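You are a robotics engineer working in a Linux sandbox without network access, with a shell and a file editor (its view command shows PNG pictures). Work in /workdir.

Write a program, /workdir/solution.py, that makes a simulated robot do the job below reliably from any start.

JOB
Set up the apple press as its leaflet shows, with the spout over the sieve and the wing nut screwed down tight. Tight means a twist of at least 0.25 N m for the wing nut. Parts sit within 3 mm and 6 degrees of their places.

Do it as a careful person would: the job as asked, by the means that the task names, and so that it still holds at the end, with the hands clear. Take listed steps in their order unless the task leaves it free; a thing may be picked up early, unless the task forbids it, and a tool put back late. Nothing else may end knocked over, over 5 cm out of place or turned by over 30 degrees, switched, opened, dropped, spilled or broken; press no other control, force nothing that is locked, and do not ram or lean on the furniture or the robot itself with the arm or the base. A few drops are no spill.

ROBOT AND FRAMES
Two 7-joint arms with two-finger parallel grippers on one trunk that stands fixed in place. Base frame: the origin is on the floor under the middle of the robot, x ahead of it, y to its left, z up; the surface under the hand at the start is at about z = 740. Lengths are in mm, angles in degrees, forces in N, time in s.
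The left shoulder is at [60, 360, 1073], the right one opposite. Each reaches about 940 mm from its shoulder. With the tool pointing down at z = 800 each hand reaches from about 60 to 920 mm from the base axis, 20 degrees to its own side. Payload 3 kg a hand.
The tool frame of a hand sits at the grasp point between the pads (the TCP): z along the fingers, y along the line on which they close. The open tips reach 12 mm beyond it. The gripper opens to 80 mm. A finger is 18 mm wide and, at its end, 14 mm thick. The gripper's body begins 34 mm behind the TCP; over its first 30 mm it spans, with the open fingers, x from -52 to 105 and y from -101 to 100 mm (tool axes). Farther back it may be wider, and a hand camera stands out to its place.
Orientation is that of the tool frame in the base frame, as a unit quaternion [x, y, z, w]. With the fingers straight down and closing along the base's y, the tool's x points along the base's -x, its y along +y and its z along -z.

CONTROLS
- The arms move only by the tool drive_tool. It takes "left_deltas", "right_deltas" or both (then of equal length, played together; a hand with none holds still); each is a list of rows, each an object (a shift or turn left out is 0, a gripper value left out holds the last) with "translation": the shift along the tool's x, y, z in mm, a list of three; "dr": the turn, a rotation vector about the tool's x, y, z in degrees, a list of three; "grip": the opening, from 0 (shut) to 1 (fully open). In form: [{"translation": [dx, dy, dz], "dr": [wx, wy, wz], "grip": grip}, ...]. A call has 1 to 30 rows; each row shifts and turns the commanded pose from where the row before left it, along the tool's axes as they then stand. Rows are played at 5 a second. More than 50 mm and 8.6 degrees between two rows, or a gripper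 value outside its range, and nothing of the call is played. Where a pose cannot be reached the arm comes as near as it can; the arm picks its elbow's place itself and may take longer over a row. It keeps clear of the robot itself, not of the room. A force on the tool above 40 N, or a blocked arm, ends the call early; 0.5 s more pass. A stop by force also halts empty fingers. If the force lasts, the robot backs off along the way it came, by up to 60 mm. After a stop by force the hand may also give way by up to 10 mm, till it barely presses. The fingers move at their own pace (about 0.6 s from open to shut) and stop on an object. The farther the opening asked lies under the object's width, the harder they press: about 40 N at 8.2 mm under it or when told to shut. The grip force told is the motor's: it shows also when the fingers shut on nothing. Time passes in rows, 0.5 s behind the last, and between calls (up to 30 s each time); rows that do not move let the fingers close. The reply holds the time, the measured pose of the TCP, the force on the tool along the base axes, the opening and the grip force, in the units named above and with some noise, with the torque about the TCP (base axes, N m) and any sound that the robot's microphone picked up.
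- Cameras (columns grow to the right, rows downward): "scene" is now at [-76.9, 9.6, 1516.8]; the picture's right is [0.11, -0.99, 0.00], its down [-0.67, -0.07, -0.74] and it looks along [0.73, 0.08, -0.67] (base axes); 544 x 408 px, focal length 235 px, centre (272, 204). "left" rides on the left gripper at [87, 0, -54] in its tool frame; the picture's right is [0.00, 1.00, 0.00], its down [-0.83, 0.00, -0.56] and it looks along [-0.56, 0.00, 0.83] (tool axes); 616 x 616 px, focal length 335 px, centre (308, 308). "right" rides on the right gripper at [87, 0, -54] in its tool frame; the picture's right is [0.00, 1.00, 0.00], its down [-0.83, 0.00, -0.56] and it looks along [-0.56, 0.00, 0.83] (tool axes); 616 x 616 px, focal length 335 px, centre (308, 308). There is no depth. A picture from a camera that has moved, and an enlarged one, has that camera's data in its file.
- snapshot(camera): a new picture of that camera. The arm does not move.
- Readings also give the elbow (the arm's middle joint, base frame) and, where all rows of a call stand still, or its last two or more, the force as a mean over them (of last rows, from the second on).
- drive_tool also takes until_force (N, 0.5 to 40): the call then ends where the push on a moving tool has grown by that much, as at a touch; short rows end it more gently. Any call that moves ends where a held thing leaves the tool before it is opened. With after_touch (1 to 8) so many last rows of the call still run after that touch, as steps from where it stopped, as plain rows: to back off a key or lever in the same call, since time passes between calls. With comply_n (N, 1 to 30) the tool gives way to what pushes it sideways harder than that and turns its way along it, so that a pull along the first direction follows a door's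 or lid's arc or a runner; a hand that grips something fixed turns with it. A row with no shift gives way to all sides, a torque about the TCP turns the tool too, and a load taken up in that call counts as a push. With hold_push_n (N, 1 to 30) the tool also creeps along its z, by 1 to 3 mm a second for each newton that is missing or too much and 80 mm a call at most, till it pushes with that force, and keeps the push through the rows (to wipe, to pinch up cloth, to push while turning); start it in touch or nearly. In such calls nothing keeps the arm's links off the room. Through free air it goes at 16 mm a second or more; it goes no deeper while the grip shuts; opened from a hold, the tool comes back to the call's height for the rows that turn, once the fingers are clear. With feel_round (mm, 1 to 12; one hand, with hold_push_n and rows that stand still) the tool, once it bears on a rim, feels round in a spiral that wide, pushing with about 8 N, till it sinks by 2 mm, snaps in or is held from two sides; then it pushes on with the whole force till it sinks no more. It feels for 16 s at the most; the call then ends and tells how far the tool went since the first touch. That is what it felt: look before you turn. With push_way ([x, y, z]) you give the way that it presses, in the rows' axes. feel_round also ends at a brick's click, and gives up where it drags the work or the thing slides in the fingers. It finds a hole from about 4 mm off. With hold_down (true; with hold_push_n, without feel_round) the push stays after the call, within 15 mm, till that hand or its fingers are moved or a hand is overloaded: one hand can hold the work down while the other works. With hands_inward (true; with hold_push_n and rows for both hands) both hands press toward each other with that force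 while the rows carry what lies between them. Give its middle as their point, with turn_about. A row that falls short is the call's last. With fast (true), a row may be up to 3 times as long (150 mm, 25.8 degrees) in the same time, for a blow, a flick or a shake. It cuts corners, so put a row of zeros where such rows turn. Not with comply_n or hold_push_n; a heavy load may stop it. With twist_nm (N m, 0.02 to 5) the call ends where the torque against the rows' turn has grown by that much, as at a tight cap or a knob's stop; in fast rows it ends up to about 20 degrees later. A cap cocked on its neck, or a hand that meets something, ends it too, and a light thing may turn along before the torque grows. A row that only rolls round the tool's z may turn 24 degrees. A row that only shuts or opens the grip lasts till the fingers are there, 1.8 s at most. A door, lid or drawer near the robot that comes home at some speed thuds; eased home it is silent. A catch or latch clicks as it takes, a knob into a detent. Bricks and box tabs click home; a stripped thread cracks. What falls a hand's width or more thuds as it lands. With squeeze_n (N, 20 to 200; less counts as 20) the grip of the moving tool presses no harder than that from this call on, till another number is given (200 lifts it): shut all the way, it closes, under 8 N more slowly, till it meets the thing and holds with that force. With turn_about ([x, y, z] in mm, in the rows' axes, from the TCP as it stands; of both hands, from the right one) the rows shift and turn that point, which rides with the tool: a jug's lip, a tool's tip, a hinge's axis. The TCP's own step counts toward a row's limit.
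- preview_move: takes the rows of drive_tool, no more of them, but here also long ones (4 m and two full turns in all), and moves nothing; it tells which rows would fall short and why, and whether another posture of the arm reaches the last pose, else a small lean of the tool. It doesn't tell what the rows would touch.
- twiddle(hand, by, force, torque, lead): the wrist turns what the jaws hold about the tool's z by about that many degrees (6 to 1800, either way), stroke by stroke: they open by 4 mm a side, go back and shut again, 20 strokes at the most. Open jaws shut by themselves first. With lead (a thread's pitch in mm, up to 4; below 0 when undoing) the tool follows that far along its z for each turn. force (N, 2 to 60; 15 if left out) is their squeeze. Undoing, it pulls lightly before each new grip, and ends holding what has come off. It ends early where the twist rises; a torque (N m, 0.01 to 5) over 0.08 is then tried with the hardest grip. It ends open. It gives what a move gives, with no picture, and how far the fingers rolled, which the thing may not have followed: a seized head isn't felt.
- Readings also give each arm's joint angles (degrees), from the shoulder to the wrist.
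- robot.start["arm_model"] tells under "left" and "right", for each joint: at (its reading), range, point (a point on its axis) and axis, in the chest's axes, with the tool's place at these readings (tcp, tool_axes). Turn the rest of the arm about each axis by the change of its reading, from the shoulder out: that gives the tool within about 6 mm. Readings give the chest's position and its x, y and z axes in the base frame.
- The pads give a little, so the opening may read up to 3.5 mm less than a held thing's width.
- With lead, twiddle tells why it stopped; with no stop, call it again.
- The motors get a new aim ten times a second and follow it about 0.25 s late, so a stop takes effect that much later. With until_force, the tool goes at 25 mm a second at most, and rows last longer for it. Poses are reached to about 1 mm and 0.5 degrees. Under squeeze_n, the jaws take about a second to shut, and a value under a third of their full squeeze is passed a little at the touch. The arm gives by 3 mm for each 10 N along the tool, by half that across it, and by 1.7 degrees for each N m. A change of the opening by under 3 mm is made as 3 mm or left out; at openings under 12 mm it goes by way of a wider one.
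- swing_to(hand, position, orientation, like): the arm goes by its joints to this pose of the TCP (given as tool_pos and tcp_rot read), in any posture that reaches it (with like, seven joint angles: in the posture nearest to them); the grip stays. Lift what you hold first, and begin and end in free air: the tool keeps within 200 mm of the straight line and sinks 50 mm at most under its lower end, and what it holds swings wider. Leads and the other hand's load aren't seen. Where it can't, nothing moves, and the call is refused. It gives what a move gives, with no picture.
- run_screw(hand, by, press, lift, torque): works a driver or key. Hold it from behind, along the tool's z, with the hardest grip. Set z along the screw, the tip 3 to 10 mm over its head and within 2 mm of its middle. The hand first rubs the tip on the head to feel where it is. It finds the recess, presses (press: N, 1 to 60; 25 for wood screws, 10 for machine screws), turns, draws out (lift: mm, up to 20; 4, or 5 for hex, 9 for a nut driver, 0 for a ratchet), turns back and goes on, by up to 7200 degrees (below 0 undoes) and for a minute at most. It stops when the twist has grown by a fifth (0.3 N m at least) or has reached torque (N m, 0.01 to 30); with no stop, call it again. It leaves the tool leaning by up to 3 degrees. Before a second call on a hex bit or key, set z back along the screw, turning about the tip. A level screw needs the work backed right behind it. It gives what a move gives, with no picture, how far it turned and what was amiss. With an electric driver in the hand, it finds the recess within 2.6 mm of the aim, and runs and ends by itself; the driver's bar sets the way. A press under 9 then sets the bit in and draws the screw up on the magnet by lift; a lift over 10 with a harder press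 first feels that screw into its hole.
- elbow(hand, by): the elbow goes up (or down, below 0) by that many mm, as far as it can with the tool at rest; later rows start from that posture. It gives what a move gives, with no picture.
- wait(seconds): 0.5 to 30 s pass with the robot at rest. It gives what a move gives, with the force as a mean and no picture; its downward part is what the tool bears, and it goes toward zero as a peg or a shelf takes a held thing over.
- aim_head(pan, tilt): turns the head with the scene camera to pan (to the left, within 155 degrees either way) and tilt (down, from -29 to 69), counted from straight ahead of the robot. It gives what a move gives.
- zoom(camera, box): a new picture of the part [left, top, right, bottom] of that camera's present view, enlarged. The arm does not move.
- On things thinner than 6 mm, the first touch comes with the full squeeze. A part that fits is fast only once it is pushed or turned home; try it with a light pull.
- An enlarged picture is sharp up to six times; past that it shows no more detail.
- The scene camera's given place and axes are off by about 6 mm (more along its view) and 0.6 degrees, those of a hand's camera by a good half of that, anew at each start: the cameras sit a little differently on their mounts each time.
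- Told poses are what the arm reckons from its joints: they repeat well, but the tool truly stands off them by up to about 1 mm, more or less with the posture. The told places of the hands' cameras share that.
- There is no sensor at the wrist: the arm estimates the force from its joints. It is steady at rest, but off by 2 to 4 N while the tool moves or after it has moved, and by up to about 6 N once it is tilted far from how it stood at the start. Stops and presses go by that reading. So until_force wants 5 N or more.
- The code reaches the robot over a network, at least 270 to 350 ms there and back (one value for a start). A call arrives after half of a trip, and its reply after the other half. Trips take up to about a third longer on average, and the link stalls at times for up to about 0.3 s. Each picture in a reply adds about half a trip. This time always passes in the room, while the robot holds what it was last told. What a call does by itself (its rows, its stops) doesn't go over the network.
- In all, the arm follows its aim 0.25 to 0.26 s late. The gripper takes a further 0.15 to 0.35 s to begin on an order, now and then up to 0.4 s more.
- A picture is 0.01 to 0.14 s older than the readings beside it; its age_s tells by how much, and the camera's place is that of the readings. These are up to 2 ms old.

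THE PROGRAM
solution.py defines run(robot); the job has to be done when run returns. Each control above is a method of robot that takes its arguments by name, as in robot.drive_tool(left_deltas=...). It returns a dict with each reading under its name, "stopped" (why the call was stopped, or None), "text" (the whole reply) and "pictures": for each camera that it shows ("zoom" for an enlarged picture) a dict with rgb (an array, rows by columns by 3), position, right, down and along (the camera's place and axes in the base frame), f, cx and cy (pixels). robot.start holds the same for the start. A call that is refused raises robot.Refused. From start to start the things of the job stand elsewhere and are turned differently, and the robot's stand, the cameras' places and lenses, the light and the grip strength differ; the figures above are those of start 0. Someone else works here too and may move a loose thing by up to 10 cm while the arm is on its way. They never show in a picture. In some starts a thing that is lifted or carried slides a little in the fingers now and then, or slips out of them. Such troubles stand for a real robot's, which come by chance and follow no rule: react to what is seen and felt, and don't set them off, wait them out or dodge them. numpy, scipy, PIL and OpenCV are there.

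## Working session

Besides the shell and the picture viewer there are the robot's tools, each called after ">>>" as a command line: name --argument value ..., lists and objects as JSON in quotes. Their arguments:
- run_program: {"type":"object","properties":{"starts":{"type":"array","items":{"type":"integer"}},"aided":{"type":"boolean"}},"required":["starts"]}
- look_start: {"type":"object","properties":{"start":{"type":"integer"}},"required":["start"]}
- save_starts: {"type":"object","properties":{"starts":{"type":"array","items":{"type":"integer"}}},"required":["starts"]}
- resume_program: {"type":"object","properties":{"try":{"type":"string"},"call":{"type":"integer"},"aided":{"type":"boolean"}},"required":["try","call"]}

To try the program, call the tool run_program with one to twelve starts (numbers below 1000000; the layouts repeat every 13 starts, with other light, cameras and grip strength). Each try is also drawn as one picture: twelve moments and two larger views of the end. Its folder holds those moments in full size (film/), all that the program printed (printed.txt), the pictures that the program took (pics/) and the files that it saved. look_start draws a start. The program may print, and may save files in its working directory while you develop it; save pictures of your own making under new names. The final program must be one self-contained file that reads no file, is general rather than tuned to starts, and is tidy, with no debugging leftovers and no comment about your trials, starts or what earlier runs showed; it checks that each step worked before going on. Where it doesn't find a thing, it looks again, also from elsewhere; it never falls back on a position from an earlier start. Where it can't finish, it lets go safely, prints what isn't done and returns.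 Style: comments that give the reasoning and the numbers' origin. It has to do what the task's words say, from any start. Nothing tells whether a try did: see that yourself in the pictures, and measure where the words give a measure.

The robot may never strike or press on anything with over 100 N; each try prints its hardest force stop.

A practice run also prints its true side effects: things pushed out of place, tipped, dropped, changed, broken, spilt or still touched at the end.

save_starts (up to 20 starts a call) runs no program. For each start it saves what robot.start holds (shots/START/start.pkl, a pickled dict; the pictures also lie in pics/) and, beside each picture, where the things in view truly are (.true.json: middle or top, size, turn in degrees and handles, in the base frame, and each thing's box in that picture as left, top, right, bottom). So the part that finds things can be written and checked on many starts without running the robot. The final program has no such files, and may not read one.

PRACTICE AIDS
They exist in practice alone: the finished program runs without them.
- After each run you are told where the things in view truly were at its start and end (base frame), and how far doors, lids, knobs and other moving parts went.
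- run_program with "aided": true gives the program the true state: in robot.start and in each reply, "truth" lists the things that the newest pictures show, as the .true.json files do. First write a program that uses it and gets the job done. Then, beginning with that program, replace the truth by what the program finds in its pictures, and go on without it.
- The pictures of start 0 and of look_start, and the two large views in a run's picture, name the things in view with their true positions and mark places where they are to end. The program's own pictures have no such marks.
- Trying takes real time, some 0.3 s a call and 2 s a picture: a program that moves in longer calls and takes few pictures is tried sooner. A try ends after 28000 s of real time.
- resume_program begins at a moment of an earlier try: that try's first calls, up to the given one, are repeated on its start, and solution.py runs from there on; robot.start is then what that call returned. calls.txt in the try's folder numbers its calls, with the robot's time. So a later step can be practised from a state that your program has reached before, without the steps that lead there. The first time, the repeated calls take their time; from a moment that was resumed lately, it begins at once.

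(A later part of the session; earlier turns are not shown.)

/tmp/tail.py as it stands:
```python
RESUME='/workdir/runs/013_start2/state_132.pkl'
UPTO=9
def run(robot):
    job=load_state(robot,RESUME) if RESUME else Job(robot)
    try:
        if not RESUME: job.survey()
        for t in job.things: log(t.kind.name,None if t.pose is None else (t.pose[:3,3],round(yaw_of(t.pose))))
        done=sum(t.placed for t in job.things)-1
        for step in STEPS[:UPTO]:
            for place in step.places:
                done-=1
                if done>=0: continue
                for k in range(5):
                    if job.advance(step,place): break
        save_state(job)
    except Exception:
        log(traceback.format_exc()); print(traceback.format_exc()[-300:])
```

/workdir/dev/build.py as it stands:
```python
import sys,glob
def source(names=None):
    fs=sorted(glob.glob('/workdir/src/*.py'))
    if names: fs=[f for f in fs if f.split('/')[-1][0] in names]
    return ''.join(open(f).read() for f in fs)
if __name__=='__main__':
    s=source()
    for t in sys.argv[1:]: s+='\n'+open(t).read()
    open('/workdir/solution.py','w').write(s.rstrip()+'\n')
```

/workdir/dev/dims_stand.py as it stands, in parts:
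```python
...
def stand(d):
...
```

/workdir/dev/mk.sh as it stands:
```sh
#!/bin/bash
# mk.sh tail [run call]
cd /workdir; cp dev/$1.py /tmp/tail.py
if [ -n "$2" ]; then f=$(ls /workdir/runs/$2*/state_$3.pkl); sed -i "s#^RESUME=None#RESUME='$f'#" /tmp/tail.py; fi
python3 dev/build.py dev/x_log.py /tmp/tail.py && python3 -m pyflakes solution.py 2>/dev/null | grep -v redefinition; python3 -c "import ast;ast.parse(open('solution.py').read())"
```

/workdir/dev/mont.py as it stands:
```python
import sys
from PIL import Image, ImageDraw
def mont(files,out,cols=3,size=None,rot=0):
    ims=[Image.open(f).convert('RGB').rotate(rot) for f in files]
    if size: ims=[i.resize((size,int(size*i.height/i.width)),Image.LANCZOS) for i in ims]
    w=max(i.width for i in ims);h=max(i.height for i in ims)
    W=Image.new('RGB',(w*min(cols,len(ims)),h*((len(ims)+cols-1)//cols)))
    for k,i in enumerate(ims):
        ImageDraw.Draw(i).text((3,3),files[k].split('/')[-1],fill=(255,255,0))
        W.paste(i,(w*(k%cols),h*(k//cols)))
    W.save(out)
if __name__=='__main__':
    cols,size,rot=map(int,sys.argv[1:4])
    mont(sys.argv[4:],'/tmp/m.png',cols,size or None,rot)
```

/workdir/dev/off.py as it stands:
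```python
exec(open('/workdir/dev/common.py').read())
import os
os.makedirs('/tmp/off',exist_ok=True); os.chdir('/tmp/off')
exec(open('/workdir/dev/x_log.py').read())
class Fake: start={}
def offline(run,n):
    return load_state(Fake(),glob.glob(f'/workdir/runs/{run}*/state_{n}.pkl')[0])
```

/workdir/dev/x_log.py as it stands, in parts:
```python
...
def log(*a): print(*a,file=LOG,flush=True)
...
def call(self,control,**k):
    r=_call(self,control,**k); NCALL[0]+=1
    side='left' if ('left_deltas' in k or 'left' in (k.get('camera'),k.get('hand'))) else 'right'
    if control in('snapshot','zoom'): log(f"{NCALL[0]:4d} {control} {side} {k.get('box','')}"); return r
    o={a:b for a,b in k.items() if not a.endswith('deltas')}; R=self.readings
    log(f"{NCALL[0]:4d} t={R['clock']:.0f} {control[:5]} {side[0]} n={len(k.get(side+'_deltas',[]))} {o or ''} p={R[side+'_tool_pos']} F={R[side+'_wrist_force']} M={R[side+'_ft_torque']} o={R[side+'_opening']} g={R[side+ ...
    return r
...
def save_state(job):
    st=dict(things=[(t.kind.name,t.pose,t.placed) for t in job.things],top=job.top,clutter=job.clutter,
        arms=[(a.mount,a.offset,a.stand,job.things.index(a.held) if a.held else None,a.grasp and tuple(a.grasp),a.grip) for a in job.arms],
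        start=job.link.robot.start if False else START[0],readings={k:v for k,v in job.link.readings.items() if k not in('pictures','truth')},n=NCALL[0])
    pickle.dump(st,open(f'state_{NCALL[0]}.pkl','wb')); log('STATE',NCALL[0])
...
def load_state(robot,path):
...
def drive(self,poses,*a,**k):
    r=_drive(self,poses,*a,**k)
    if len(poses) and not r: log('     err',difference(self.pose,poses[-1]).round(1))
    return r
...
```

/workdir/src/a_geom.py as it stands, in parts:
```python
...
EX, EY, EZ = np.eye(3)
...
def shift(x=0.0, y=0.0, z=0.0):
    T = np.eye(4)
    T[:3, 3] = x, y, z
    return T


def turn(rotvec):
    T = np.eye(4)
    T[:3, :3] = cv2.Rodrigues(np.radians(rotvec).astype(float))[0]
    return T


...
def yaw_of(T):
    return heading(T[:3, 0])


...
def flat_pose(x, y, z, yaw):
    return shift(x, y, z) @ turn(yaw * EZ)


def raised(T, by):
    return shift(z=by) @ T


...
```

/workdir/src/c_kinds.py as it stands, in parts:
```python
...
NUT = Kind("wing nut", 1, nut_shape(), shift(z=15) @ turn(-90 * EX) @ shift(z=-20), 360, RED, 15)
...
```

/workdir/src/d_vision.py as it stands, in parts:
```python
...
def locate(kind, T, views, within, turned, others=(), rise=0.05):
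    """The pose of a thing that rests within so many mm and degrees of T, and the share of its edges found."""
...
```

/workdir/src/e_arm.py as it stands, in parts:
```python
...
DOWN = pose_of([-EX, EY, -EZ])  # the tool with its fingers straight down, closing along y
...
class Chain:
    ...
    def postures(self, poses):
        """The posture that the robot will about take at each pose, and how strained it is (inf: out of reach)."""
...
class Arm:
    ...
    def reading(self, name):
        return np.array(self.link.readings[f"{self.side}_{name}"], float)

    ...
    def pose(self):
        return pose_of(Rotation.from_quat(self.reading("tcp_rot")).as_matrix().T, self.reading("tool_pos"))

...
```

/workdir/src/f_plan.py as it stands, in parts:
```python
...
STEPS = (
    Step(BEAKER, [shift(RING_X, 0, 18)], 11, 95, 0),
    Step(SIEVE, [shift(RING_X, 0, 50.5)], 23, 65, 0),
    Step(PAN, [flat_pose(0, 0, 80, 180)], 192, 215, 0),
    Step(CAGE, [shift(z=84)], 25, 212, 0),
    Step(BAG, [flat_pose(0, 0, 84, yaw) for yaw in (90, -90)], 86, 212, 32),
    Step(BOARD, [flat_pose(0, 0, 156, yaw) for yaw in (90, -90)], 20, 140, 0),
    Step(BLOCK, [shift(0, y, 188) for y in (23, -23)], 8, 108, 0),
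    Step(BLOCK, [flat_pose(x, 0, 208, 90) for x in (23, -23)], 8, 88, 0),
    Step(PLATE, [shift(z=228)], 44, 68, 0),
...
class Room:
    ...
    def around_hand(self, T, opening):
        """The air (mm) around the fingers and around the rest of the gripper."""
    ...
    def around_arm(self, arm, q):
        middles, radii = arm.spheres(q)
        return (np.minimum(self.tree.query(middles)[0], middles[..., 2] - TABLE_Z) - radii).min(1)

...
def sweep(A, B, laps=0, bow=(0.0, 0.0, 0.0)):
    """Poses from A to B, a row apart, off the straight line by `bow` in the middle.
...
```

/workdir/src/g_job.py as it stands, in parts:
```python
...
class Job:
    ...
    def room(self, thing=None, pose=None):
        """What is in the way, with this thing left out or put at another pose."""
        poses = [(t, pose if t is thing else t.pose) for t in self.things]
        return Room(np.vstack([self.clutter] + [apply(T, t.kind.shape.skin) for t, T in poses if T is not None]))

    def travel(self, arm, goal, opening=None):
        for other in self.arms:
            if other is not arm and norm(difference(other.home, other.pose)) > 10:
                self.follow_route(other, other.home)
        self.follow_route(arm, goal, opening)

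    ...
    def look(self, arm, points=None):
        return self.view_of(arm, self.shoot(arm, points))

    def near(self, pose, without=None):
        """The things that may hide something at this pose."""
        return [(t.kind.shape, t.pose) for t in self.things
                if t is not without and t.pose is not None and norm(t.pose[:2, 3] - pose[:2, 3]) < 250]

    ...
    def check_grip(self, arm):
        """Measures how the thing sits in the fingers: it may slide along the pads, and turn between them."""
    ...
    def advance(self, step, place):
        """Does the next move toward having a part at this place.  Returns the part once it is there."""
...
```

```bash
cd /workdir; python3 dev/lg.py 014 0 999 1 | grep -v "share=[01].[09]" | cut -c1-150; python3 dev/lg.py 014 0 999 2 | grep -B1 err | grep -v '^--' | paste - - | sed 's/p=.*err//' | awk '{$1="";$2="";print}' | sed -n '14,44p'
```

```text
# 014_start2
0 == take pulp bag left g52 cost=1.3 from [796.55 355.65 740.01] yaw -76 to [624.03 7.56 855.98] yaw -92 cpu=3
140 == put [624.03 7.56 823.98] -91.6
149 == take half-moon board right g39 cost=0.6 from [ 770.92 -512.81 740. ] yaw 62 to [624.01 7.21 895.94] yaw 88 cpu=4
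 152 fit board share=0.84 d=[-0.25 0.25 -0.02 -0. 0. -0.07] at=[ 770.67 -512.56 739.98] yaw=62.1 tilt=0.0
158 == put [624.01 7.21 895.94] 88.4
 167 fit board share=0.76 d=[-0.5 0.04 -0.74 0.85 2.8 -0.06] at=[623.51 7.25 895.2 ] yaw=88.4 tilt=2.9
167 == take half-moon board right g3 cost=1.2 from [ 673.35 -317.55 739.96] yaw -164 to [624.01 7.21 895.94] yaw -92 cpu=6
 169 fit board share=0.79 d=[-0.01 -0.88 -0.01 -0. 0. 0.19] at=[ 673.34 -316.92 739.95] yaw=-164.2 tilt=0.0
175 == put [624.01 7.21 895.94] -91.6
 177 fit board share=0.87 d=[ 0.26 -0.07 -0.13 0.09 0.39 -0.05] at=[ 629.86 5.92 1036.77] yaw=-91.6 tilt=0.3
 181 t=425 r n=1 u p=[654.4,32.4,925.5] F=[-2.8,-0.3,1.5] o=15.4 STOP1 the force on the tool 
 184 fit board share=0.88 d=[ 0.63 0.02 -2.24 -0.7 -2.02 0.19] at=[624.64 7.23 893.7 ] yaw=-91.4 tilt=2.1
184 == take block right g11 cost=0.5 from [ 553.56 -316.37 740.02] yaw -175 to [624.63 30.2 927.94] yaw -2 cpu=9
192 == put [624.63 30.2 927.94] -1.6
201 == take block right g11 cost=0.8 from [ 510. -394.01 740. ] yaw 153 to [623.39 -15.78 927.94] yaw -2 cpu=12
210 == put [623.39 -15.78 927.94] -1.6
 217 t=511 r n=1 u p=[596.5,-15.1,944.5] F=[-2.2,0.6,2.6] o=19.4 STOP1 the force on the tool 
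220 == take block right g3 cost=0.4 from [ 521.89 -236.79 740.04] yaw -129 to [647. 6.59 947.94] yaw -92 cpu=15
228 == put [647. 6.59 947.94] -91.6
 234 t=548 r n=1 u p=[647.2,39.4,963.5] F=[-2.3,0.8,1.7] o=19.2 STOP1 the force on the tool 
237 == take block left g3 cost=0.7 from [ 551.9 -147.5 740.06] yaw -0 to [601.03 8.2 947.98] yaw 88 cpu=17
246 == put [601.03 8.2 947.98] 88.4
 252 t=591 l n=1 u p=[600.2,-24.4,963.1] F=[-1.1,-0.7,0.8] o=19.4 STOP1 the force on the tool 
255 == take pressure plate right g2 cost=0.0 from [ 556.07 -522.55 740.01] yaw -150 to [624.01 7.21 967.94] yaw -107 cpu=18
 258 fit plate share=0.84 d=[-0.17 0.41 -0.01 -0. 0. 0. ] at=[ 555.9 -522.13 740. ] yaw=-150.0 tilt=0.0
 264 fit plate share=0.77 d=[-0.63 -0.15 0.06 -0.07 -0.8 0.01] at=[ 556.75 -522.22 779.36] yaw=-150.0 tilt=0.8
264 == put [624.01 7.21 967.94] -106.6
 266 fit plate share=0.78 d=[-0.02 0. -0.02 -0.01 -0.02 -0. ] at=[ 625.17 6.74 1037.11] yaw=-106.5 tilt=0.2
 268 fit plate share=0.78 d=[ 0. 0. 0.01 0.01 -0.02 0. ] at=[ 624.02 6.87 1011.88] yaw=-107.0 tilt=0.3
 273 fit plate share=0.74 d=[ 0.15 -0.55 -1.11 -1.17 0.41 0. ] at=[624.16 6.66 966.83] yaw=-106.6 tilt=1.2
  r n=2 u [ 0.2 0. -0.4 -0.1 -0.3 -0.1]
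  r n=1 u [ 0.2 -0.2 0.9 -0.1 0.3 -0.1]
  r n=4 [-0.1 0. -0.2 0.2 -0.1 -0.1]
  r n=21 [-0.9 0.6 -1.3 -0.2 0.1 -0.1]
  r n=5 u [ 0.2 0.2 -0.6 0.1 0. -0. ]
  r n=2 [-0. 0.4 0.5 -0.2 0.1 0.3]
  r n=1 u [-0.3 -0.4 1.1 -0.1 -0.2 0. ]
  r n=4 u [-0.2 -0.3 0. 0.1 -0.1 0. ]
  r n=14 [-0.3 -0.6 -0.5 0.1 -0.1 -0.1]
  r n=1 [-0.2 0.1 0.9 0.1 -0.1 -0.3]
  r n=2 u [-0.7 -0.3 -0.4 0. -0.1 0.2]
  r n=1 u [ 0.6 0. -0. 0.1 0.5 0.2]
  r n=4 [-0.5 -0.2 -0.2 -0.1 -0.1 0. ]
  r n=17 [ 0.8 -0.4 1.1 0.1 -0. -0.5]
  r n=5 u [ 0.6 -0.5 0.5 0.2 -0.1 0.5]
  r n=2 [-0.3 0.3 -0.1 -0.2 0.1 -0.1]
  r n=4 u [-0.7 0.4 -0.4 -0. -0. 0. ]
  r n=14 [ 1.1 -1.1 -0.2 0.2 -0. 0.1]
  r n=1 [-0.6 0.5 0. 0.2 -0. -0.1]
  r n=2 u [ 0.8 -0.1 0.4 -0.4 -0. 0.1]
  r n=1 u [-0.4 0.1 -0.1 0.2 -0.1 -0.1]
  r n=4 [ 0.3 -0.5 -0.4 -0. 0.1 -0. ]
  r n=30 [-0.1 0.3 -0.1 -0.1 -0. -0.2]
  r n=5 u [-0.7 0.1 -0.3 -0. 0.1 0.2]
  r n=2 [ 0.2 0.3 -0. -0. -0.3 0.2]
  r n=1 u [ 0.3 0.3 1.6 0.1 0.1 -0.4]
  r n=3 u [ 0.6 -0.7 1.2 -0. -0. 0. ]
  r n=2 [ 0.9 0.3 -2. 0.4 0.1 0.2]
  r n=1 [-0.1 0.3 0.5 -0.1 0.2 0. ]
  r n=2 u [ 0.5 -0.1 0. -0. -0.3 0.1]
  r n=1 u [-0.4 0.2 -0.5 -0. 0.2 0.1]
```

```bash
cd /workdir && python3 - <<'EOF'
p='src/f_plan.py'; s=open(p).read()
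for a,b in (("RING_X, 0, 50.5","RING_X, 0, 49.7"),("shift(z=84)","shift(z=83.3)"),("0, 0, 84, yaw","0, 0, 83.3, yaw"),("0, 0, 156,","0, 0, 155.2,"),("y, 188","y, 187.2"),("0, 208, 90","0, 207.2, 90"),("z=228","z=227.2")):
    assert a in s; s=s.replace(a,b)
open(p,'w').write(s)
EOF
cat > dev/x_nut.py <<'EOF'
RESUME=None
def tr(job,name='wing nut'):
    for t in job.link.readings.get('truth',[]):
        if t['name']==name: log('!! truth',{k:v for k,v in t.items() if k not in('box','name','size')})
def run(robot):
    job=load_state(robot,RESUME)
    try:
        step=STEPS[-1]
        while not job.advance(step,step.places[0]): pass
        arm=[a for a in job.arms if a.held][0]
        save_state(job)
        job.check_grip(arm); tr(job)
        log('!! tool',arm.pose[:3,:3].T.ravel(),arm.reading('joint angles'))
        job.link.call('aim_head',pan=0,tilt=40); job.link.call('zoom',camera='scene',box=[232,160,312,240]); tr(job)
        log('!!',job.link.readings['text'][:300])
    except Exception:
        log(traceback.format_exc()); print(traceback.format_exc()[-300:])
EOF
dev/mk.sh x_nut 014 273; tail -1 runs/014_start2/calls.txt
```

```text
273 633.6 s snapshot
```

>>> resume_program --try "014_start2" --call 273 --aided true

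```text
start 2: the program ran to its end; ended at 668 s after 18 calls; force stops 0; side effects: press nut is still touched; picture: runs/015_start2/film.png
truly, at the start (base frame, mm): press stand middle [594.0, 8.0, 873.0], turned -92.0 degrees; juice beaker middle [496.0, 167.0, 765.0], turned -99.0 degrees; juice sieve middle [535.0, 293.0, 753.0], turned -80.0 degrees; drip pan middle [678.0, 230.0, 751.0], turned -91.0 degrees; slatted cage middle [747.0, -192.0, 780.0], turned -64.0 degrees; apple pulp bag middle [674.0, 384.0, 776.0], turned -72.0 degrees; half-moon board middle [747.0, -500.0, 756.0], turned 62.0 degrees; apple pulp bag middle [823.0, 362.0, 776.0], turned -76.0 degrees; half-moon board middle [681.0, -343.0, 756.0], turned -164.0 degrees; pressing block middle [552.0, -148.0, 750.0], turned 180.0 degrees; pressing block middle [510.0, -394.0, 750.0], turned -27.0 degrees; pressing block middle [522.0, -237.0, 750.0], turned 51.0 degrees; pressing block middle [553.0, -316.0, 750.0], turned 6.0 degrees; pressure plate middle [556.0, -522.0, 750.0], turned 84.0 degrees; wing nut middle [513.0, 447.0, 755.0], turned 115.0 degrees
truly, at the end (base frame, mm): press stand middle [594.0, 8.0, 873.0], turned -92.0 degrees; juice beaker middle [521.0, 10.0, 783.0], turned -115.0 degrees; juice sieve middle [521.0, 10.0, 803.0], turned 174.0 degrees; drip pan middle [613.0, 8.0, 831.0], turned -91.0 degrees; slatted cage middle [624.0, 7.0, 863.0], turned -56.0 degrees; apple pulp bag middle [597.0, 7.0, 859.0], turned 89.0 degrees; half-moon board middle [597.0, 8.0, 911.0], turned 88.0 degrees; half-moon board middle [652.0, 7.0, 911.0], turned -91.0 degrees; pressing block middle [600.0, 8.0, 957.0], turned -92.0 degrees; pressing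 block middle [647.0, 6.0, 957.0], turned 89.0 degrees; pressing block middle [625.0, 30.0, 937.0], turned 178.0 degrees; pressure plate middle [624.0, 7.0, 977.0], turned 128.0 degrees; wing nut middle [624.0, 7.0, 1022.0], turned 133.0 degrees; press leaflet middle [1004.0, -39.0, 873.0], turned -89.0 degrees
```

```bash
cd /workdir; python3 dev/lg.py 015 0 999 2 | cut -c1-200; python3 dev/mont.py 3 500 0 runs/015_start2/fits/*nut.jpg $(ls runs/015_start2/pics/*zoom.png | tail -1)
```

```text
# 015_start2
0 == take wing nut left g10 cost=0.5 from [495.3 438.26 754.99] yaw -64 to [ 624.03 7.56 1003.98] yaw -47 cpu=3
 274 t=640 r n=15 p=[450.9,-400.2,1109.3] F=[-1.3,1.2,-0.2] o=39.6
 err [ 0.9 -0.2 -0.7 0. 0. 0.3]
 275 t=643 l n=10 p=[533.8,422.8,848.2] F=[-0.5,-0.7,0.8] o=37.4
 err [ 0.2 1.1 0.1 -0. 0.2 0.2]
 276 fit nut share=0.89 d=[-0.41 0.36 0. 0. -0. -0.29] at=[494.89 438.62 754.99] yaw=-64.8 tilt=90.0
 277 t=645 l n=1 p=[532.9,421.1,838.0] F=[-0.9,0.2,1.8] o=37.4
 err [-0.2 -0.8 -0.1 0.1 0. -0.1]
 278 t=649 l n=2 u p=[533.5,422.5,762.5] F=[-3.0,0.2,1.5] o=37.4
 err [ 0.4 0.6 0.4 0.1 -0.2 -0.1]
 279 t=650 l n=1 u p=[533.7,421.6,758.1] F=[-1.6,0.4,0.8] o=37.4
 err [ 0.6 -0.3 0. 0. 0.2 -0.1]
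 280 t=651 l n=1 p=[533.6,421.8,758.0] F=[-1.2,0.1,0.5] o=26.9
 281 t=653 l n=4 p=[533.4,422.1,797.8] F=[-0.3,-1.1,-1.9] o=26.9
 err [-0.2 0.3 -0.2 -0. -0.1 -0. ]
 282 fit nut share=0.93 d=[-0.61 0.08 0.54 0.28 0.11 -0.35] at=[494.94 438.8 794.11] yaw=-64.3 tilt=90.1
282 == put [ 624.03 7.56 1003.98] -46.6
 283 t=660 l n=24 p=[643.5,-17.6,1063.7] F=[-0.7,1.5,0.8] o=26.9
 err [ 0.6 0.4 0.3 0.1 -0.1 0.2]
 284 fit nut share=0.92 d=[ 0.12 -0. -0.04 0.11 -0.18 0.04] at=[ 624.31 7.86 1036.26] yaw=-46.6 tilt=0.1
 285 t=662 l n=3 u p=[643.1,-17.7,1039.1] F=[-0.4,0.9,0.4] o=26.9
 err [ 0. 0.2 -0.3 0. -0.1 -0. ]
 286 fit nut share=0.95 d=[ 0. -0.01 -0.06 0.02 0.1 -0.03] at=[ 623.79 7.86 1011.95] yaw=-46.6 tilt=0.1
 287 t=664 l n=2 p=[643.1,-17.6,1039.1] F=[-0.4,0.9,0.4] o=26.9
 err [ 0. 0.3 -0.3 -0. -0. 0.1]
 288 t=665 l n=1 u p=[643.1,-18.3,1029.5] F=[-0.5,0.7,1.3] o=26.9
 err [ 0. -0.4 0.6 -0. -0. 0.1]
 289 fit nut share=0.93 d=[ 0. 0.09 0.29 -0.12 -0.39 0.14] at=[ 624.11 7.57 1002.12] yaw=-46.9 tilt=0.2
289 !! truth {'centre': [624.0,7.0,1022.0],'yaw': 133.0,'tilt': 0,'foot_top_z': [1002.0,1042.0]}
289 !! tool [-0.82 0.48 -0.31 -0.23 0.23 0.95 0.53 0.84 -0.08] [ 47.3 47.2 5.6 74.6 -79.1 105.6 53. ]
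 290 t=667 aim_h r n=0 {'pan': 0,'tilt': 40} p=[451.0,-399.8,1109.3] F=[-2.1,-0.8,-1.3] o=39.6
291 !! truth {'centre': [624.0,7.0,1022.0],'yaw': 133.0,'tilt': 0,'foot_top_z': [1002.0,1043.0]}
291 !! 5.10 times; it has an f,cx and cy of its own
```

View /tmp/m.png

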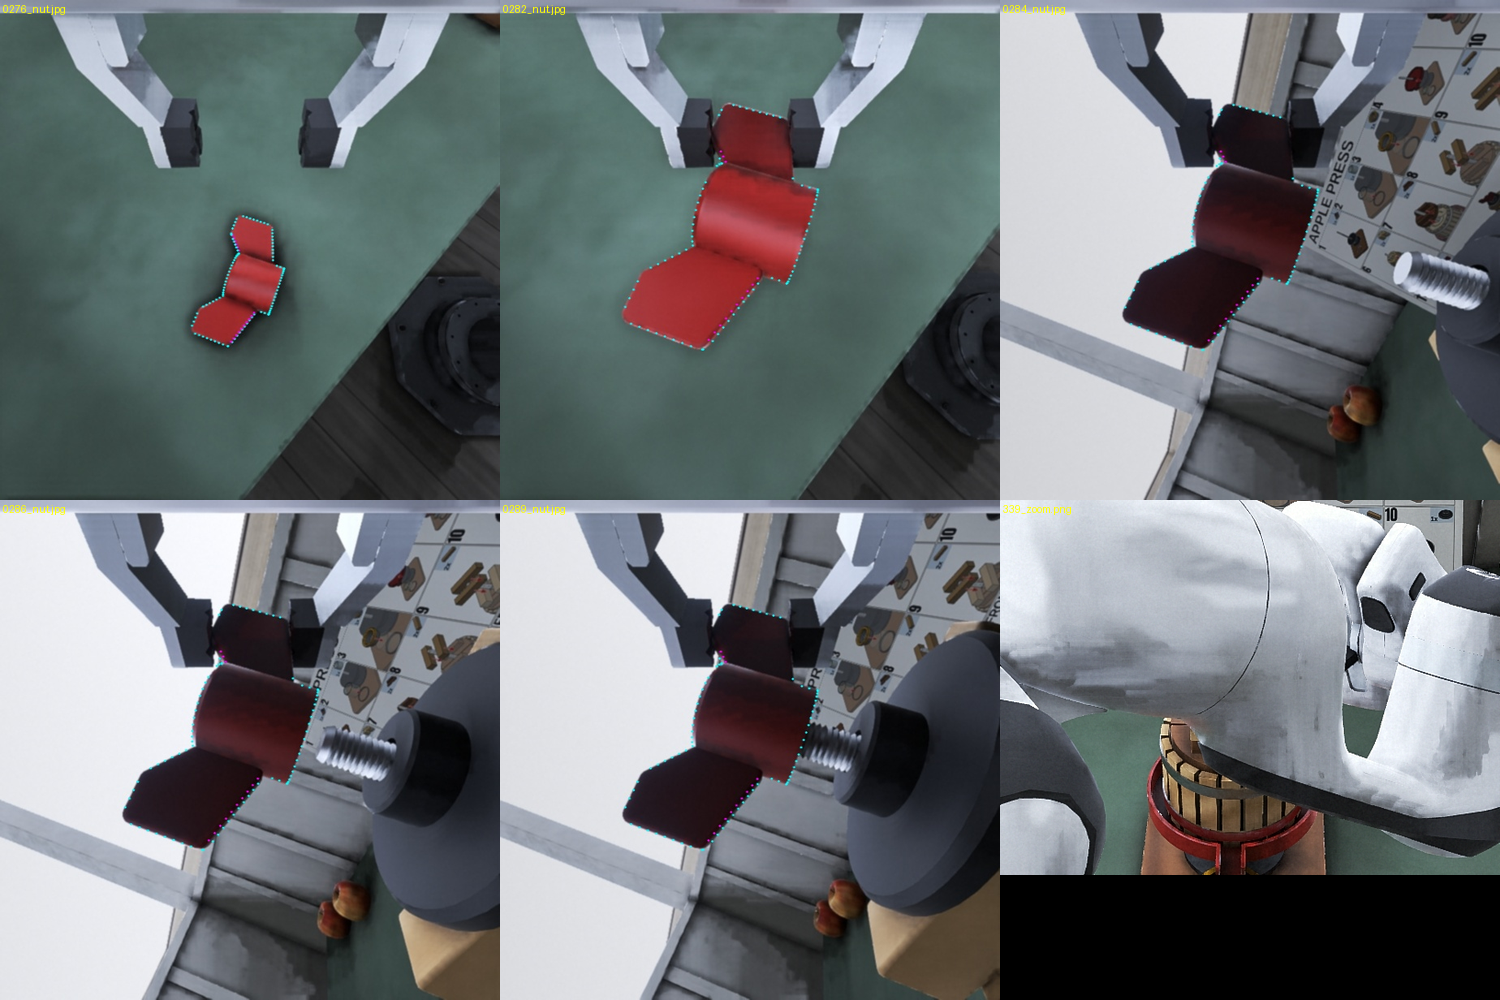

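```bash
cd /workdir && ls runs/015_start2/state*; cat > dev/x_nut.py <<'EOF'
RESUME=None
def tr(job,name='wing nut'):
    for t in job.link.readings.get('truth',[]):
        if t['name']==name: log('!! truth',{k:v for k,v in t.items() if k not in('box','name','size')})
def about(c,a): return shift(*c)@turn(a*EZ)@shift(*-c)
def run(robot):
    job=load_state(robot,RESUME)
    try:
        arm=[a for a in job.arms if a.held][0]
        arm.drive([raised(arm.pose,-8)],until_force=6); job.check_grip(arm); tr(job)
        c=arm.held.pose[:3,3]
        arm.drive([about(c,-a)@arm.pose for a in np.arange(5,31,5)],hold_push_n=4,push_way=(-arm.pose[2,:3]).tolist()); log('!!',job.link.readings['text'][-300:]); job.check_grip(arm); tr(job)
        save_state(job)
        arm.drive([],opening=40,rest=3); job.look(arm); tr(job)
        arm.drive([arm.pose@shift(z=-50)],speed=10); job.look(arm); tr(job)
        arm.held.pose=raised(arm.held.pose,0); nut=arm.held; arm.held=None
        arm.drive([raised(arm.pose,80)]); job.look(arm); tr(job)
        save_state(job)
    except Exception:
        log(traceback.format_exc()); print(traceback.format_exc()[-300:])
EOF
dev/mk.sh x_nut 015 288
```

```text
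runs/015_start2/state_273.pkl
runs/015_start2/state_282.pkl
runs/015_start2/state_288.pkl
```

>>> resume_program --try "015_start2" --call 288 --aided true

```text
start 2: the program ran to its end; ended at 677 s after 10 calls; force stops 0; side effects: none; picture: runs/016_start2/film.png
truly, at the start (base frame, mm): press stand middle [594.0, 8.0, 873.0], turned -92.0 degrees; juice beaker middle [496.0, 167.0, 765.0], turned -99.0 degrees; juice sieve middle [535.0, 293.0, 753.0], turned -80.0 degrees; drip pan middle [678.0, 230.0, 751.0], turned -91.0 degrees; slatted cage middle [747.0, -192.0, 780.0], turned -64.0 degrees; apple pulp bag middle [674.0, 384.0, 776.0], turned -72.0 degrees; half-moon board middle [747.0, -500.0, 756.0], turned 62.0 degrees; apple pulp bag middle [823.0, 362.0, 776.0], turned -76.0 degrees; half-moon board middle [681.0, -343.0, 756.0], turned -164.0 degrees; pressing block middle [552.0, -148.0, 750.0], turned 180.0 degrees; pressing block middle [510.0, -394.0, 750.0], turned -27.0 degrees; pressing block middle [522.0, -237.0, 750.0], turned 51.0 degrees; pressing block middle [553.0, -316.0, 750.0], turned 6.0 degrees; pressure plate middle [556.0, -522.0, 750.0], turned 84.0 degrees; wing nut middle [513.0, 447.0, 755.0], turned 115.0 degrees
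truly, at the end (base frame, mm): press stand middle [594.0, 8.0, 873.0], turned -92.0 degrees; juice beaker middle [521.0, 10.0, 783.0], turned -115.0 degrees; juice sieve middle [521.0, 10.0, 803.0], turned 174.0 degrees; drip pan middle [613.0, 8.0, 831.0], turned -91.0 degrees; slatted cage middle [624.0, 7.0, 863.0], turned -56.0 degrees; apple pulp bag middle [597.0, 7.0, 859.0], turned 89.0 degrees; pressing block middle [600.0, 8.0, 957.0], turned -92.0 degrees; pressing block middle [647.0, 6.0, 957.0], turned 89.0 degrees; pressure plate middle [624.0, 7.0, 977.0], turned 128.0 degrees; wing nut middle [624.0, 8.0, 1017.0], turned 103.0 degrees
```

```bash
cd /workdir; python3 dev/lg.py 016 0 999 3 | cut -c1-380
```

```text
# 016_start2
 289 t=667 l n=1 {'until_force': 6} p=[643.6,-17.8,1023.9] F=[-0.3,-0.1,6.0] M=[-0.17,0.1,0.04] o=26.9 g=32.9 q7=53.4
 err [ 0.4 0.3 2.5 -0.1 0. -0. ]
 290 fit nut share=0.93 d=[-0.01 0.17 0.35 0.25 -0.68 0.25] at=[624.34 7.92 996.71] yaw=-47.3 tilt=0.1
290 !! truth {'centre': [624.0,8.0,1017.0],'yaw': 133.0,'tilt': 0,'foot_top_z': [997.0,1037.0]}
 291 t=669 l n=6 {'hold_push_n': 4,'push_way': [0.314634192742831,-0.9456047757655133,0.08268574729976375]} p=[628.3,-24.1,1023.9] F=[5.4,0.7,1.4] M=[-0.1,-0.13,-0.2] o=26.9 g=33.0 q7=62.9
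 err [ 0.1 -0.1 0. -0.3 0. -0.4]
291 !! oint angles: [6.9,-29.5,-11.2,141.7,-6.0,67.5,-0.9]
right_elbow: [-23.1,-386.0,1388.1]
left joints allow a turn about the tool's z of: [270.0,-50.0]
chest position: [0.0,-0.1,1073.0]
chest axes: [[1.0,0.0,-0.0001],[0.0,1.0,0.0001],[0.0001,-0.0001,1.0]]
head pan,tilt: [-3.7,45.0]
 292 fit nut share=0.95 d=[ 0.18 0.15 -0.4 -0.28 0.79 0.31] at=[624.09 7.64 996.45] yaw=-76.8 tilt=0.3
292 !! truth {'centre': [624.0,8.0,1017.0],'yaw': 103.0,'tilt': 0,'foot_top_z': [997.0,1037.0]}
 293 t=672 l n=3 p=[628.2,-24.1,1023.9] F=[1.6,1.0,1.1] M=[-0.04,0.11,-0.1] o=39.9 g=0.0 q7=63.0
294 !! truth {'centre': [624.0,8.0,1017.0],'yaw': 103.0,'tilt': 0,'foot_top_z': [997.0,1037.0]}
 295 t=674 l n=5 p=[583.6,-47.3,1028.2] F=[-0.2,0.5,1.1] M=[-0.19,0.32,-0.2] o=39.9 g=0.0 q7=62.5
 err [-0.4 -0.3 0.1 0.3 0.3 0.2]
296 !! truth {'centre': [624.0,8.0,1017.0],'yaw': 103.0,'tilt': 0,'foot_top_z': [997.0,1037.0]}
 297 t=676 l n=2 p=[583.0,-48.0,1107.4] F=[0.0,0.6,1.4] M=[-0.14,0.15,-0.04] o=39.9 g=0.0 q7=54.8
 err [-0.6 -0.7 -0.8 0.1 0.2 -0.1]
298 !! truth {'centre': [624.0,8.0,1017.0],'yaw': 103.0,'tilt': 0,'foot_top_z': [997.0,1037.0]}
```

```bash
cd /workdir && cat > dev/x_nut.py <<'EOF'
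RESUME=None
def tr(job,name='wing nut'):
    for t in job.link.readings.get('truth',[]):
        if t['name']==name: log('!! truth',{k:v for k,v in t.items() if k not in('box','name','size')})
def roll(arm,a,step=24,**o):
    n=int(np.ceil(abs(a)/step)); return arm.link.call('drive_tool',**{arm.side+'_deltas':[{'dr':[0,0,a/n]}]*n},**o)
def run(robot):
    job=load_state(robot,RESUME)
    try:
        arm=job.arms[0]; nut=[t for t in job.things if t.kind is NUT][0]
        cands=[raised(nut.pose@turn(a*EZ),60)@DOWN for a in (0,180)]
        q,s=arm.chain.postures(np.array(cands)); log('!!',q[:,6],s)
        k=q[:,6].argmin(); nut.pose=flat_pose(*nut.pose[:3,3],yaw_of(nut.pose)+180*k)
        job.travel(arm,raised(nut.pose,62)@DOWN,42)
        for i in range(16):
            T,sh=locate(NUT,nut.pose,[job.look(arm)],2,40,job.near(nut.pose,nut),rise=2); tr(job)
            nut.pose=T; P=flat_pose(*arm.stand[:2,3],T[2,3],yaw_of(T))
            arm.drive([raised(P,62)@DOWN,raised(P,26)@DOWN],until_force=7)
            if i in(9,10,11): save_state(job)
            r=roll(arm,230,twist_nm=0.3)
            if r['stopped']: log('!!',r['stopped']); job.look(arm); tr(job); save_state(job); break
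            roll(arm,-50)
            arm.drive([raised(arm.pose,36)]); roll(arm,-180)
    except Exception:
        log(traceback.format_exc()); print(traceback.format_exc()[-300:])
EOF
dev/mk.sh x_nut 016 298
```

```text
(no output)
```

>>> resume_program --try "016_start2" --call 298 --aided true

```text
start 2: the program ran to its end; ended at 677 s after 0 calls; force stops 0; side effects: none; picture: runs/017_start2/film.png
truly, at the start (base frame, mm): press stand middle [594.0, 8.0, 873.0], turned -92.0 degrees; juice beaker middle [496.0, 167.0, 765.0], turned -99.0 degrees; juice sieve middle [535.0, 293.0, 753.0], turned -80.0 degrees; drip pan middle [678.0, 230.0, 751.0], turned -91.0 degrees; slatted cage middle [747.0, -192.0, 780.0], turned -64.0 degrees; apple pulp bag middle [674.0, 384.0, 776.0], turned -72.0 degrees; half-moon board middle [747.0, -500.0, 756.0], turned 62.0 degrees; apple pulp bag middle [823.0, 362.0, 776.0], turned -76.0 degrees; half-moon board middle [681.0, -343.0, 756.0], turned -164.0 degrees; pressing block middle [552.0, -148.0, 750.0], turned 180.0 degrees; pressing block middle [510.0, -394.0, 750.0], turned -27.0 degrees; pressing block middle [522.0, -237.0, 750.0], turned 51.0 degrees; pressing block middle [553.0, -316.0, 750.0], turned 6.0 degrees; pressure plate middle [556.0, -522.0, 750.0], turned 84.0 degrees; wing nut middle [513.0, 447.0, 755.0], turned 115.0 degrees
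truly, at the end (base frame, mm): press stand middle [594.0, 8.0, 873.0], turned -92.0 degrees; juice beaker middle [521.0, 10.0, 783.0], turned -115.0 degrees; juice sieve middle [521.0, 10.0, 803.0], turned 174.0 degrees; drip pan middle [613.0, 8.0, 831.0], turned -91.0 degrees; slatted cage middle [624.0, 7.0, 863.0], turned -56.0 degrees; apple pulp bag middle [597.0, 7.0, 859.0], turned 89.0 degrees; pressing block middle [600.0, 8.0, 957.0], turned -92.0 degrees; pressing block middle [647.0, 6.0, 957.0], turned 89.0 degrees; pressure plate middle [624.0, 7.0, 977.0], turned 128.0 degrees; wing nut middle [624.0, 8.0, 1017.0], turned 103.0 degrees
^^^^^^^^^^^^^^^
  File "solution.py", line 1033, in travel
    self.follow_route(arm, goal, opening)
    ~~~~~~~~~~~~~~~~~^^^^^^^^^^^^^^^^^^^^
  File "solution.py", line 1040, in follow_route
    raise Trouble(f"the {arm.side} hand has no free way")
<run_path>.Trouble: the left hand has no free way
```

```bash
cd /workdir && grep '!!' runs/017_start2/log.txt; cat > dev/t.py <<'EOF'
exec(open('/workdir/dev/off.py').read())
job=offline('016',298); arm=job.arms[0]
nut=[t for t in job.things if t.kind is NUT][0]; room=job.room(); print(arm.reading('joint angles'))
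for a in (0,180):
  goal=raised(nut.pose@turn(a*EZ),62)@DOWN
  A=raised(arm.pose,1140-arm.pose[2,3]);B=raised(goal,1140-goal[2,3])
  for laps in(0,1,-1):
    w=sweep(arm.pose,A)+sweep(A,B,laps,(0,0,90))+sweep(B,goal,0); q,s=arm.chain.postures(np.array(w)); print(laps,s,q[:,6].round(),room.around_arm(arm,q).round(),[round(min(room.around_hand(T,58))) for T in w],sep='\n') if len(w)<35 else 0
EOF
OMP_NUM_THREADS=1 python3 dev/t.py | cut -c1-250
```

```text
!! [ -44.61 -224.61] [ 0. inf]
[ 47.1  19.4   8.6 107.8 -92.5  82.8  54.8]
0
[0.62 0.56 0.48 0.39 0.29 0.2  0.13 0.08 0.04 0.02 0.01 0.   0.   0.   0.   0.  ]
[ 51.  46.  38.  30.  20.  10.  -0. -10. -19. -27. -34. -40. -45. -45. -45. -45.]
[177. 195. 215. 235. 251. 264. 271. 272. 267. 256. 241. 222. 201. 174. 147. 120.]
[60, 60, 60, 60, 60, 60, 60, 60, 60, 60, 60, 60, 60, 60, 48, 24]
0
[0.62 0.52 0.44 0.37 0.32 0.27 0.42  inf  inf  inf  inf  inf  inf  inf  inf  inf  inf  inf  inf  inf  inf  inf  inf  inf  inf  inf]
[  51.   47.   44.   41.   39.   37.   35.   30.   30.   37.   45.   53.   62.   71.   80.   88.   96.  103.  110.  116.  122.  128. -225. -225. -225. -225.]
[177. 190. 200. 209. 219. 228. 237. 246. 244. 242. 241. 240. 240. 240. 241. 242. 241. 241. 243. 234. 224. 213. 201. 174. 147. 120.]
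[60, 60, 60, 60, 60, 60, 60, 60, 60, 60, 60, 60, 60, 60, 60, 60, 60, 60, 60, 60, 60, 60, 60, 60, 48, 24]
-1
[0.62 0.65 0.69 0.71 0.73 0.73 0.7  0.59 0.39 0.13 0.14 0.17 0.18 0.18 0.18 0.17 0.16 0.15 0.15 0.14 0.14 0.14 0.22 0.41 0.71  inf  inf  inf  inf  inf  inf  inf  inf]
[  51.   50.   49.   46.   43.   39.   33.   21.  -10.  -93. -116. -124. -130. -135. -139. -143. -147. -152. -156. -160. -166. -171. -177. -183. -190. -197. -204. -211. -218. -225. -225. -225. -225.]
[177. 181. 185. 189. 191. 194. 198. 203. 209. 215. 221. 228. 235. 241. 247. 252. 256. 259. 262. 263. 263. 260. 255. 250. 243. 236. 227. 219. 210. 201. 174. 147. 120.]
[60, 60, 60, 60, 60, 60, 60, 60, 60, 60, 60, 60, 60, 60, 60, 60, 60, 60, 60, 60, 60, 60, 60, 60, 60, 60, 60, 60, 60, 60, 60, 48, 24]
```

```bash
cd /workdir && python3 - <<'EOF'
p='dev/x_nut.py'; s=open(p).read()
s=s.replace("k=q[:,6].argmin()","k=s.argmin()").replace("r=roll(arm,230,twist_nm=0.3)","r=roll(arm,arm.reading('joint angles')[6]+195,twist_nm=0.3)")
open(p,'w').write(s)
EOF
dev/mk.sh x_nut 016 298; cat > dev/t.py <<'EOF'
exec(open('/workdir/dev/off.py').read())
job=offline('016',298)
for a in job.arms: print(a.chain.axes[6]@a.chain.tool[:3,2],a.chain.low,a.chain.high)
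print([k for k in job.link.readings])
EOF
python3 dev/t.py
```

```text
-0.9999999999999946 [-164.  -99. -164.    6. -164.  -33. -209.] [164.  99. 164. 174. 164. 179. 119.]
0.9999999999999871 [-164.  -99. -164.    6. -164.  -33. -209.] [164.  99. 164. 174. 164. 179. 119.]
['stopped', 'text', 'clock', 'left_tool_pos', 'left_tcp_rot', 'left_wrist_force', 'left_ft_torque', 'left_opening', 'left_grasp_force', 'left_joint angles', 'left_elbow', 'right_tool_pos', 'right_tcp_rot', 'right_wrist_force', 'right_ft_torque', 'right_opening', 'right_grasp_force', 'right_joint angles', 'right_elbow', 'chest position', 'chest axes', 'head pan, tilt', 'truth', 'pictures', 'arm_model', "left joints allow a turn about the tool's z of", "right joints allow a turn about the tool's z of", 'taken', 'left_mean force', 'right_mean force', '1.67 times; it has an f, cx and cy of its own', '1.57 times; it has an f, cx and cy of its own', '1.99 times; it has an f, cx and cy of its own', '2.19 times; it has an f, cx and cy of its own', '1.66 times; it has an f, cx and cy of its own', '1.56 times; it has an f, cx and cy of its own', '2.00 times; it has an f, cx and cy of its own', '2.18 times; it has an f, cx and cy of its own', 'stopped in row 1 (right hand)', 'stopped in row 1 (left hand)']
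```

>>> resume_program --try "016_start2" --call 298 --aided true

```text
start 2: the program ran to its end; ended at 897 s after 97 calls; force stops 0; side effects: none; picture: runs/018_start2/film.png
truly, at the start (base frame, mm): press stand middle [594.0, 8.0, 873.0], turned -92.0 degrees; juice beaker middle [496.0, 167.0, 765.0], turned -99.0 degrees; juice sieve middle [535.0, 293.0, 753.0], turned -80.0 degrees; drip pan middle [678.0, 230.0, 751.0], turned -91.0 degrees; slatted cage middle [747.0, -192.0, 780.0], turned -64.0 degrees; apple pulp bag middle [674.0, 384.0, 776.0], turned -72.0 degrees; half-moon board middle [747.0, -500.0, 756.0], turned 62.0 degrees; apple pulp bag middle [823.0, 362.0, 776.0], turned -76.0 degrees; half-moon board middle [681.0, -343.0, 756.0], turned -164.0 degrees; pressing block middle [552.0, -148.0, 750.0], turned 180.0 degrees; pressing block middle [510.0, -394.0, 750.0], turned -27.0 degrees; pressing block middle [522.0, -237.0, 750.0], turned 51.0 degrees; pressing block middle [553.0, -316.0, 750.0], turned 6.0 degrees; pressure plate middle [556.0, -522.0, 750.0], turned 84.0 degrees; wing nut middle [513.0, 447.0, 755.0], turned 115.0 degrees
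truly, at the end (base frame, mm): press stand middle [594.0, 8.0, 873.0], turned -92.0 degrees; juice beaker middle [521.0, 10.0, 783.0], turned -115.0 degrees; juice sieve middle [521.0, 10.0, 803.0], turned 174.0 degrees; drip pan middle [613.0, 8.0, 831.0], turned -91.0 degrees; slatted cage middle [624.0, 7.0, 863.0], turned -56.0 degrees; apple pulp bag middle [597.0, 7.0, 859.0], turned 89.0 degrees; half-moon board middle [597.0, 8.0, 911.0], turned 88.0 degrees; half-moon board middle [652.0, 7.0, 911.0], turned -91.0 degrees; pressing block middle [600.0, 8.0, 957.0], turned -92.0 degrees; pressing block middle [624.0, -16.0, 937.0], turned 178.0 degrees; pressing block middle [647.0, 6.0, 957.0], turned 89.0 degrees; pressing block middle [625.0, 30.0, 937.0], turned 178.0 degrees; pressure plate middle [624.0, 7.0, 977.0], turned 128.0 degrees; wing nut middle [624.0, 8.0, 1016.0], turned -1.0 degrees; press leaflet middle [1004.0, -39.0, 873.0], turned -89.0 degrees
```

```bash
cd /workdir; python3 dev/lg.py 018 0 325 3 | grep -v err | cut -c1-200;  python3 dev/lg.py 018 326 999 3 | grep -E "truth|twist" | cut -c1-150 | tail -8
```

```text
# 018_start2
0 !! [ -44.61 -224.61] [ 0. inf]
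 299 t=681 l n=15 p=[624.5,7.8,1058.7] F=[-2.2,0.2,0.6] M=[-0.27,-0.04,-0.01] o=42.9 g=0.0 q7=-40.7
 300 fit nut share=0.92 d=[ 0.22 -2.16 -1.36 -0. 0. -0.06] at=[624.31 6.98 995.09] yaw=-76.9 tilt=0.0
300 !! truth {'centre': [624.0,8.0,1017.0],'yaw': 103.0,'tilt': 0,'foot_top_z': [997.0,1037.0]}
 301 t=684 l n=2 {'until_force': 7} p=[623.9,7.3,1020.8] F=[-1.4,-1.1,1.2] M=[-0.08,-0.06,0.09] o=42.9 g=0.1 q7=-40.2
 302 t=686 l n=7 {'twist_nm': 0.3} p=[623.8,7.4,1021.1] F=[-0.3,-0.2,0.3] M=[-0.27,-0.07,-0.03] o=43.0 g=0.4 q7=-188.2
 303 t=688 l n=3 p=[623.7,7.3,1020.5] F=[-1.4,0.0,1.4] M=[-0.11,0.08,0.1] o=42.9 g=0.1 q7=-140.2
 304 t=689 l n=1 p=[624.3,7.9,1056.7] F=[-0.5,-1.6,0.5] M=[0.07,-0.02,-0.03] o=42.9 g=0.0 q7=-141.4
 305 t=691 l n=8 p=[624.1,7.2,1056.9] F=[-0.8,-0.6,1.5] M=[-0.13,0.11,0.05] o=42.9 g=0.1 q7=32.8
 306 fit nut share=0.54 d=[ 0.38 0.52 -0.27 0. -0. -2.26] at=[624.69 7.5 994.81] yaw=-97.2 tilt=0.0
306 !! truth {'centre': [624.0,8.0,1016.0],'yaw': 5.0,'tilt': 0,'foot_top_z': [996.0,1036.0]}
 307 t=696 l n=13 {'until_force': 7} p=[624.5,7.5,1048.6] F=[0.7,-0.5,2.1] M=[-0.22,0.36,0.12] o=42.9 g=0.1 q7=-59.9 STOP13 the force on the tool 
 308 t=698 l n=6 {'twist_nm': 0.3} p=[624.3,7.5,1048.3] F=[-0.1,-0.4,1.3] M=[-0.07,0.14,0.17] o=42.9 g=0.1 q7=-189.9
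 309 t=700 l n=3 p=[624.3,7.5,1048.3] F=[-0.4,-1.0,-0.2] M=[-0.06,0.08,0.03] o=42.9 g=0.1 q7=-141.7
 310 t=701 l n=1 p=[624.7,7.6,1083.8] F=[-1.4,-1.8,-1.1] M=[-0.03,0.0,0.15] o=42.9 g=0.1 q7=-142.8
 311 t=703 l n=8 p=[624.2,7.2,1083.9] F=[-1.2,1.0,0.6] M=[-0.06,-0.09,0.11] o=42.9 g=0.1 q7=32.2
 312 fit nut share=0.43 d=[-0.33 0.06 0.35 -0. -0. -1.29] at=[624.36 7.56 995.17] yaw=-134.4 tilt=0.0
312 !! truth {'centre': [624.0,8.0,1016.0],'yaw': 5.0,'tilt': 0,'foot_top_z': [996.0,1036.0]}
 313 t=709 l n=18 {'until_force': 7} p=[624.3,8.0,1021.0] F=[-0.2,-0.1,2.0] M=[-0.05,0.02,0.19] o=42.9 g=0.2 q7=-95.5
 314 t=711 l n=5 {'twist_nm': 0.3} p=[623.6,7.7,1020.9] F=[-0.8,-2.5,-0.1] M=[-0.01,0.14,0.18] o=43.0 g=0.2 q7=-190.6
 315 t=713 l n=3 p=[623.5,7.4,1021.0] F=[-1.7,-0.5,0.8] M=[-0.34,-0.13,0.28] o=42.9 g=0.0 q7=-142.3
 316 t=714 l n=1 p=[624.0,8.0,1056.7] F=[-1.5,-0.9,-0.8] M=[-0.14,-0.14,0.16] o=42.9 g=0.1 q7=-143.5
 317 t=716 l n=8 p=[623.7,7.7,1057.7] F=[-0.7,-0.5,-0.6] M=[-0.06,0.1,0.04] o=42.9 g=0.0 q7=30.4
 318 fit nut share=0.64 d=[ 0.14 -0.22 -0.14 0. 0. -2.46] at=[624.5 7.34 995.03] yaw=-175.9 tilt=0.0
318 !! truth {'centre': [624.0,8.0,1016.0],'yaw': 2.0,'tilt': 0,'foot_top_z': [996.0,1036.0]}
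 319 t=724 l n=23 {'until_force': 7} p=[623.8,7.2,1020.6] F=[0.4,-0.7,0.9] M=[-0.14,0.1,0.1] o=42.9 g=0.0 q7=-134.8
 320 t=725 l n=3 {'twist_nm': 0.3} p=[623.8,7.6,1020.9] F=[-0.3,1.1,0.7] M=[-0.18,0.19,0.07] o=42.9 g=0.1 q7=-192.0
 321 t=726 l n=3 p=[624.3,8.2,1020.8] F=[0.0,-1.1,1.2] M=[-0.19,0.01,0.16] o=42.9 g=0.1 q7=-144.4
 322 t=728 l n=1 p=[624.1,8.0,1057.2] F=[-0.4,-0.8,0.8] M=[-0.25,0.1,-0.06] o=42.9 g=0.1 q7=-145.6
 323 t=730 l n=8 p=[623.9,7.5,1057.7] F=[-2.1,0.5,0.9] M=[-0.14,-0.01,-0.04] o=42.9 g=0.0 q7=28.6
 324 fit nut share=0.85 d=[-0.23 0.35 -0.04 -0. -0. -0.08] at=[624.28 7.7 994.99] yaw=-179.0 tilt=0.0
324 !! truth {'centre': [624.0,8.0,1016.0],'yaw': 1.0,'tilt': 0,'foot_top_z': [996.0,1036.0]}
 325 t=737 l n=23 {'until_force': 7} p=[624.4,7.6,1021.1] F=[-1.3,0.8,1.7] M=[-0.16,-0.05,0.17] o=42.9 g=0.1 q7=-138.2
372 !! truth {'centre': [624.0,8.0,1016.0],'yaw': -1.0,'tilt': 0,'foot_top_z': [996.0,1036.0]}
 374 t=850 l n=3 {'twist_nm': 0.3} p=[623.3,7.7,1020.8] F=[-0.9,-0.9,1.2] M=[-0.09,0.24,-0.01] o=42.9 g=0.1 q7=-192.4
378 !! truth {'centre': [624.0,8.0,1016.0],'yaw': -1.0,'tilt': 0,'foot_top_z': [996.0,1036.0]}
 380 t=864 l n=3 {'twist_nm': 0.3} p=[624.0,8.2,1021.0] F=[-1.3,-0.6,0.9] M=[-0.06,-0.03,0.02] o=42.9 g=0.0 q7=-192.2
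384 !! truth {'centre': [624.0,8.0,1016.0],'yaw': -1.0,'tilt': 0,'foot_top_z': [996.0,1036.0]}
 386 t=878 l n=3 {'twist_nm': 0.3} p=[624.3,7.5,1020.9] F=[-1.9,-0.7,0.8] M=[-0.14,-0.02,-0.01] o=42.9 g=0.0 q7=-192.7
390 !! truth {'centre': [624.0,8.0,1016.0],'yaw': -1.0,'tilt': 0,'foot_top_z': [996.0,1036.0]}
 392 t=892 l n=3 {'twist_nm': 0.3} p=[624.3,7.4,1020.6] F=[-0.3,0.2,2.6] M=[-0.07,0.22,0.19] o=42.9 g=0.1 q7=-192.6
```

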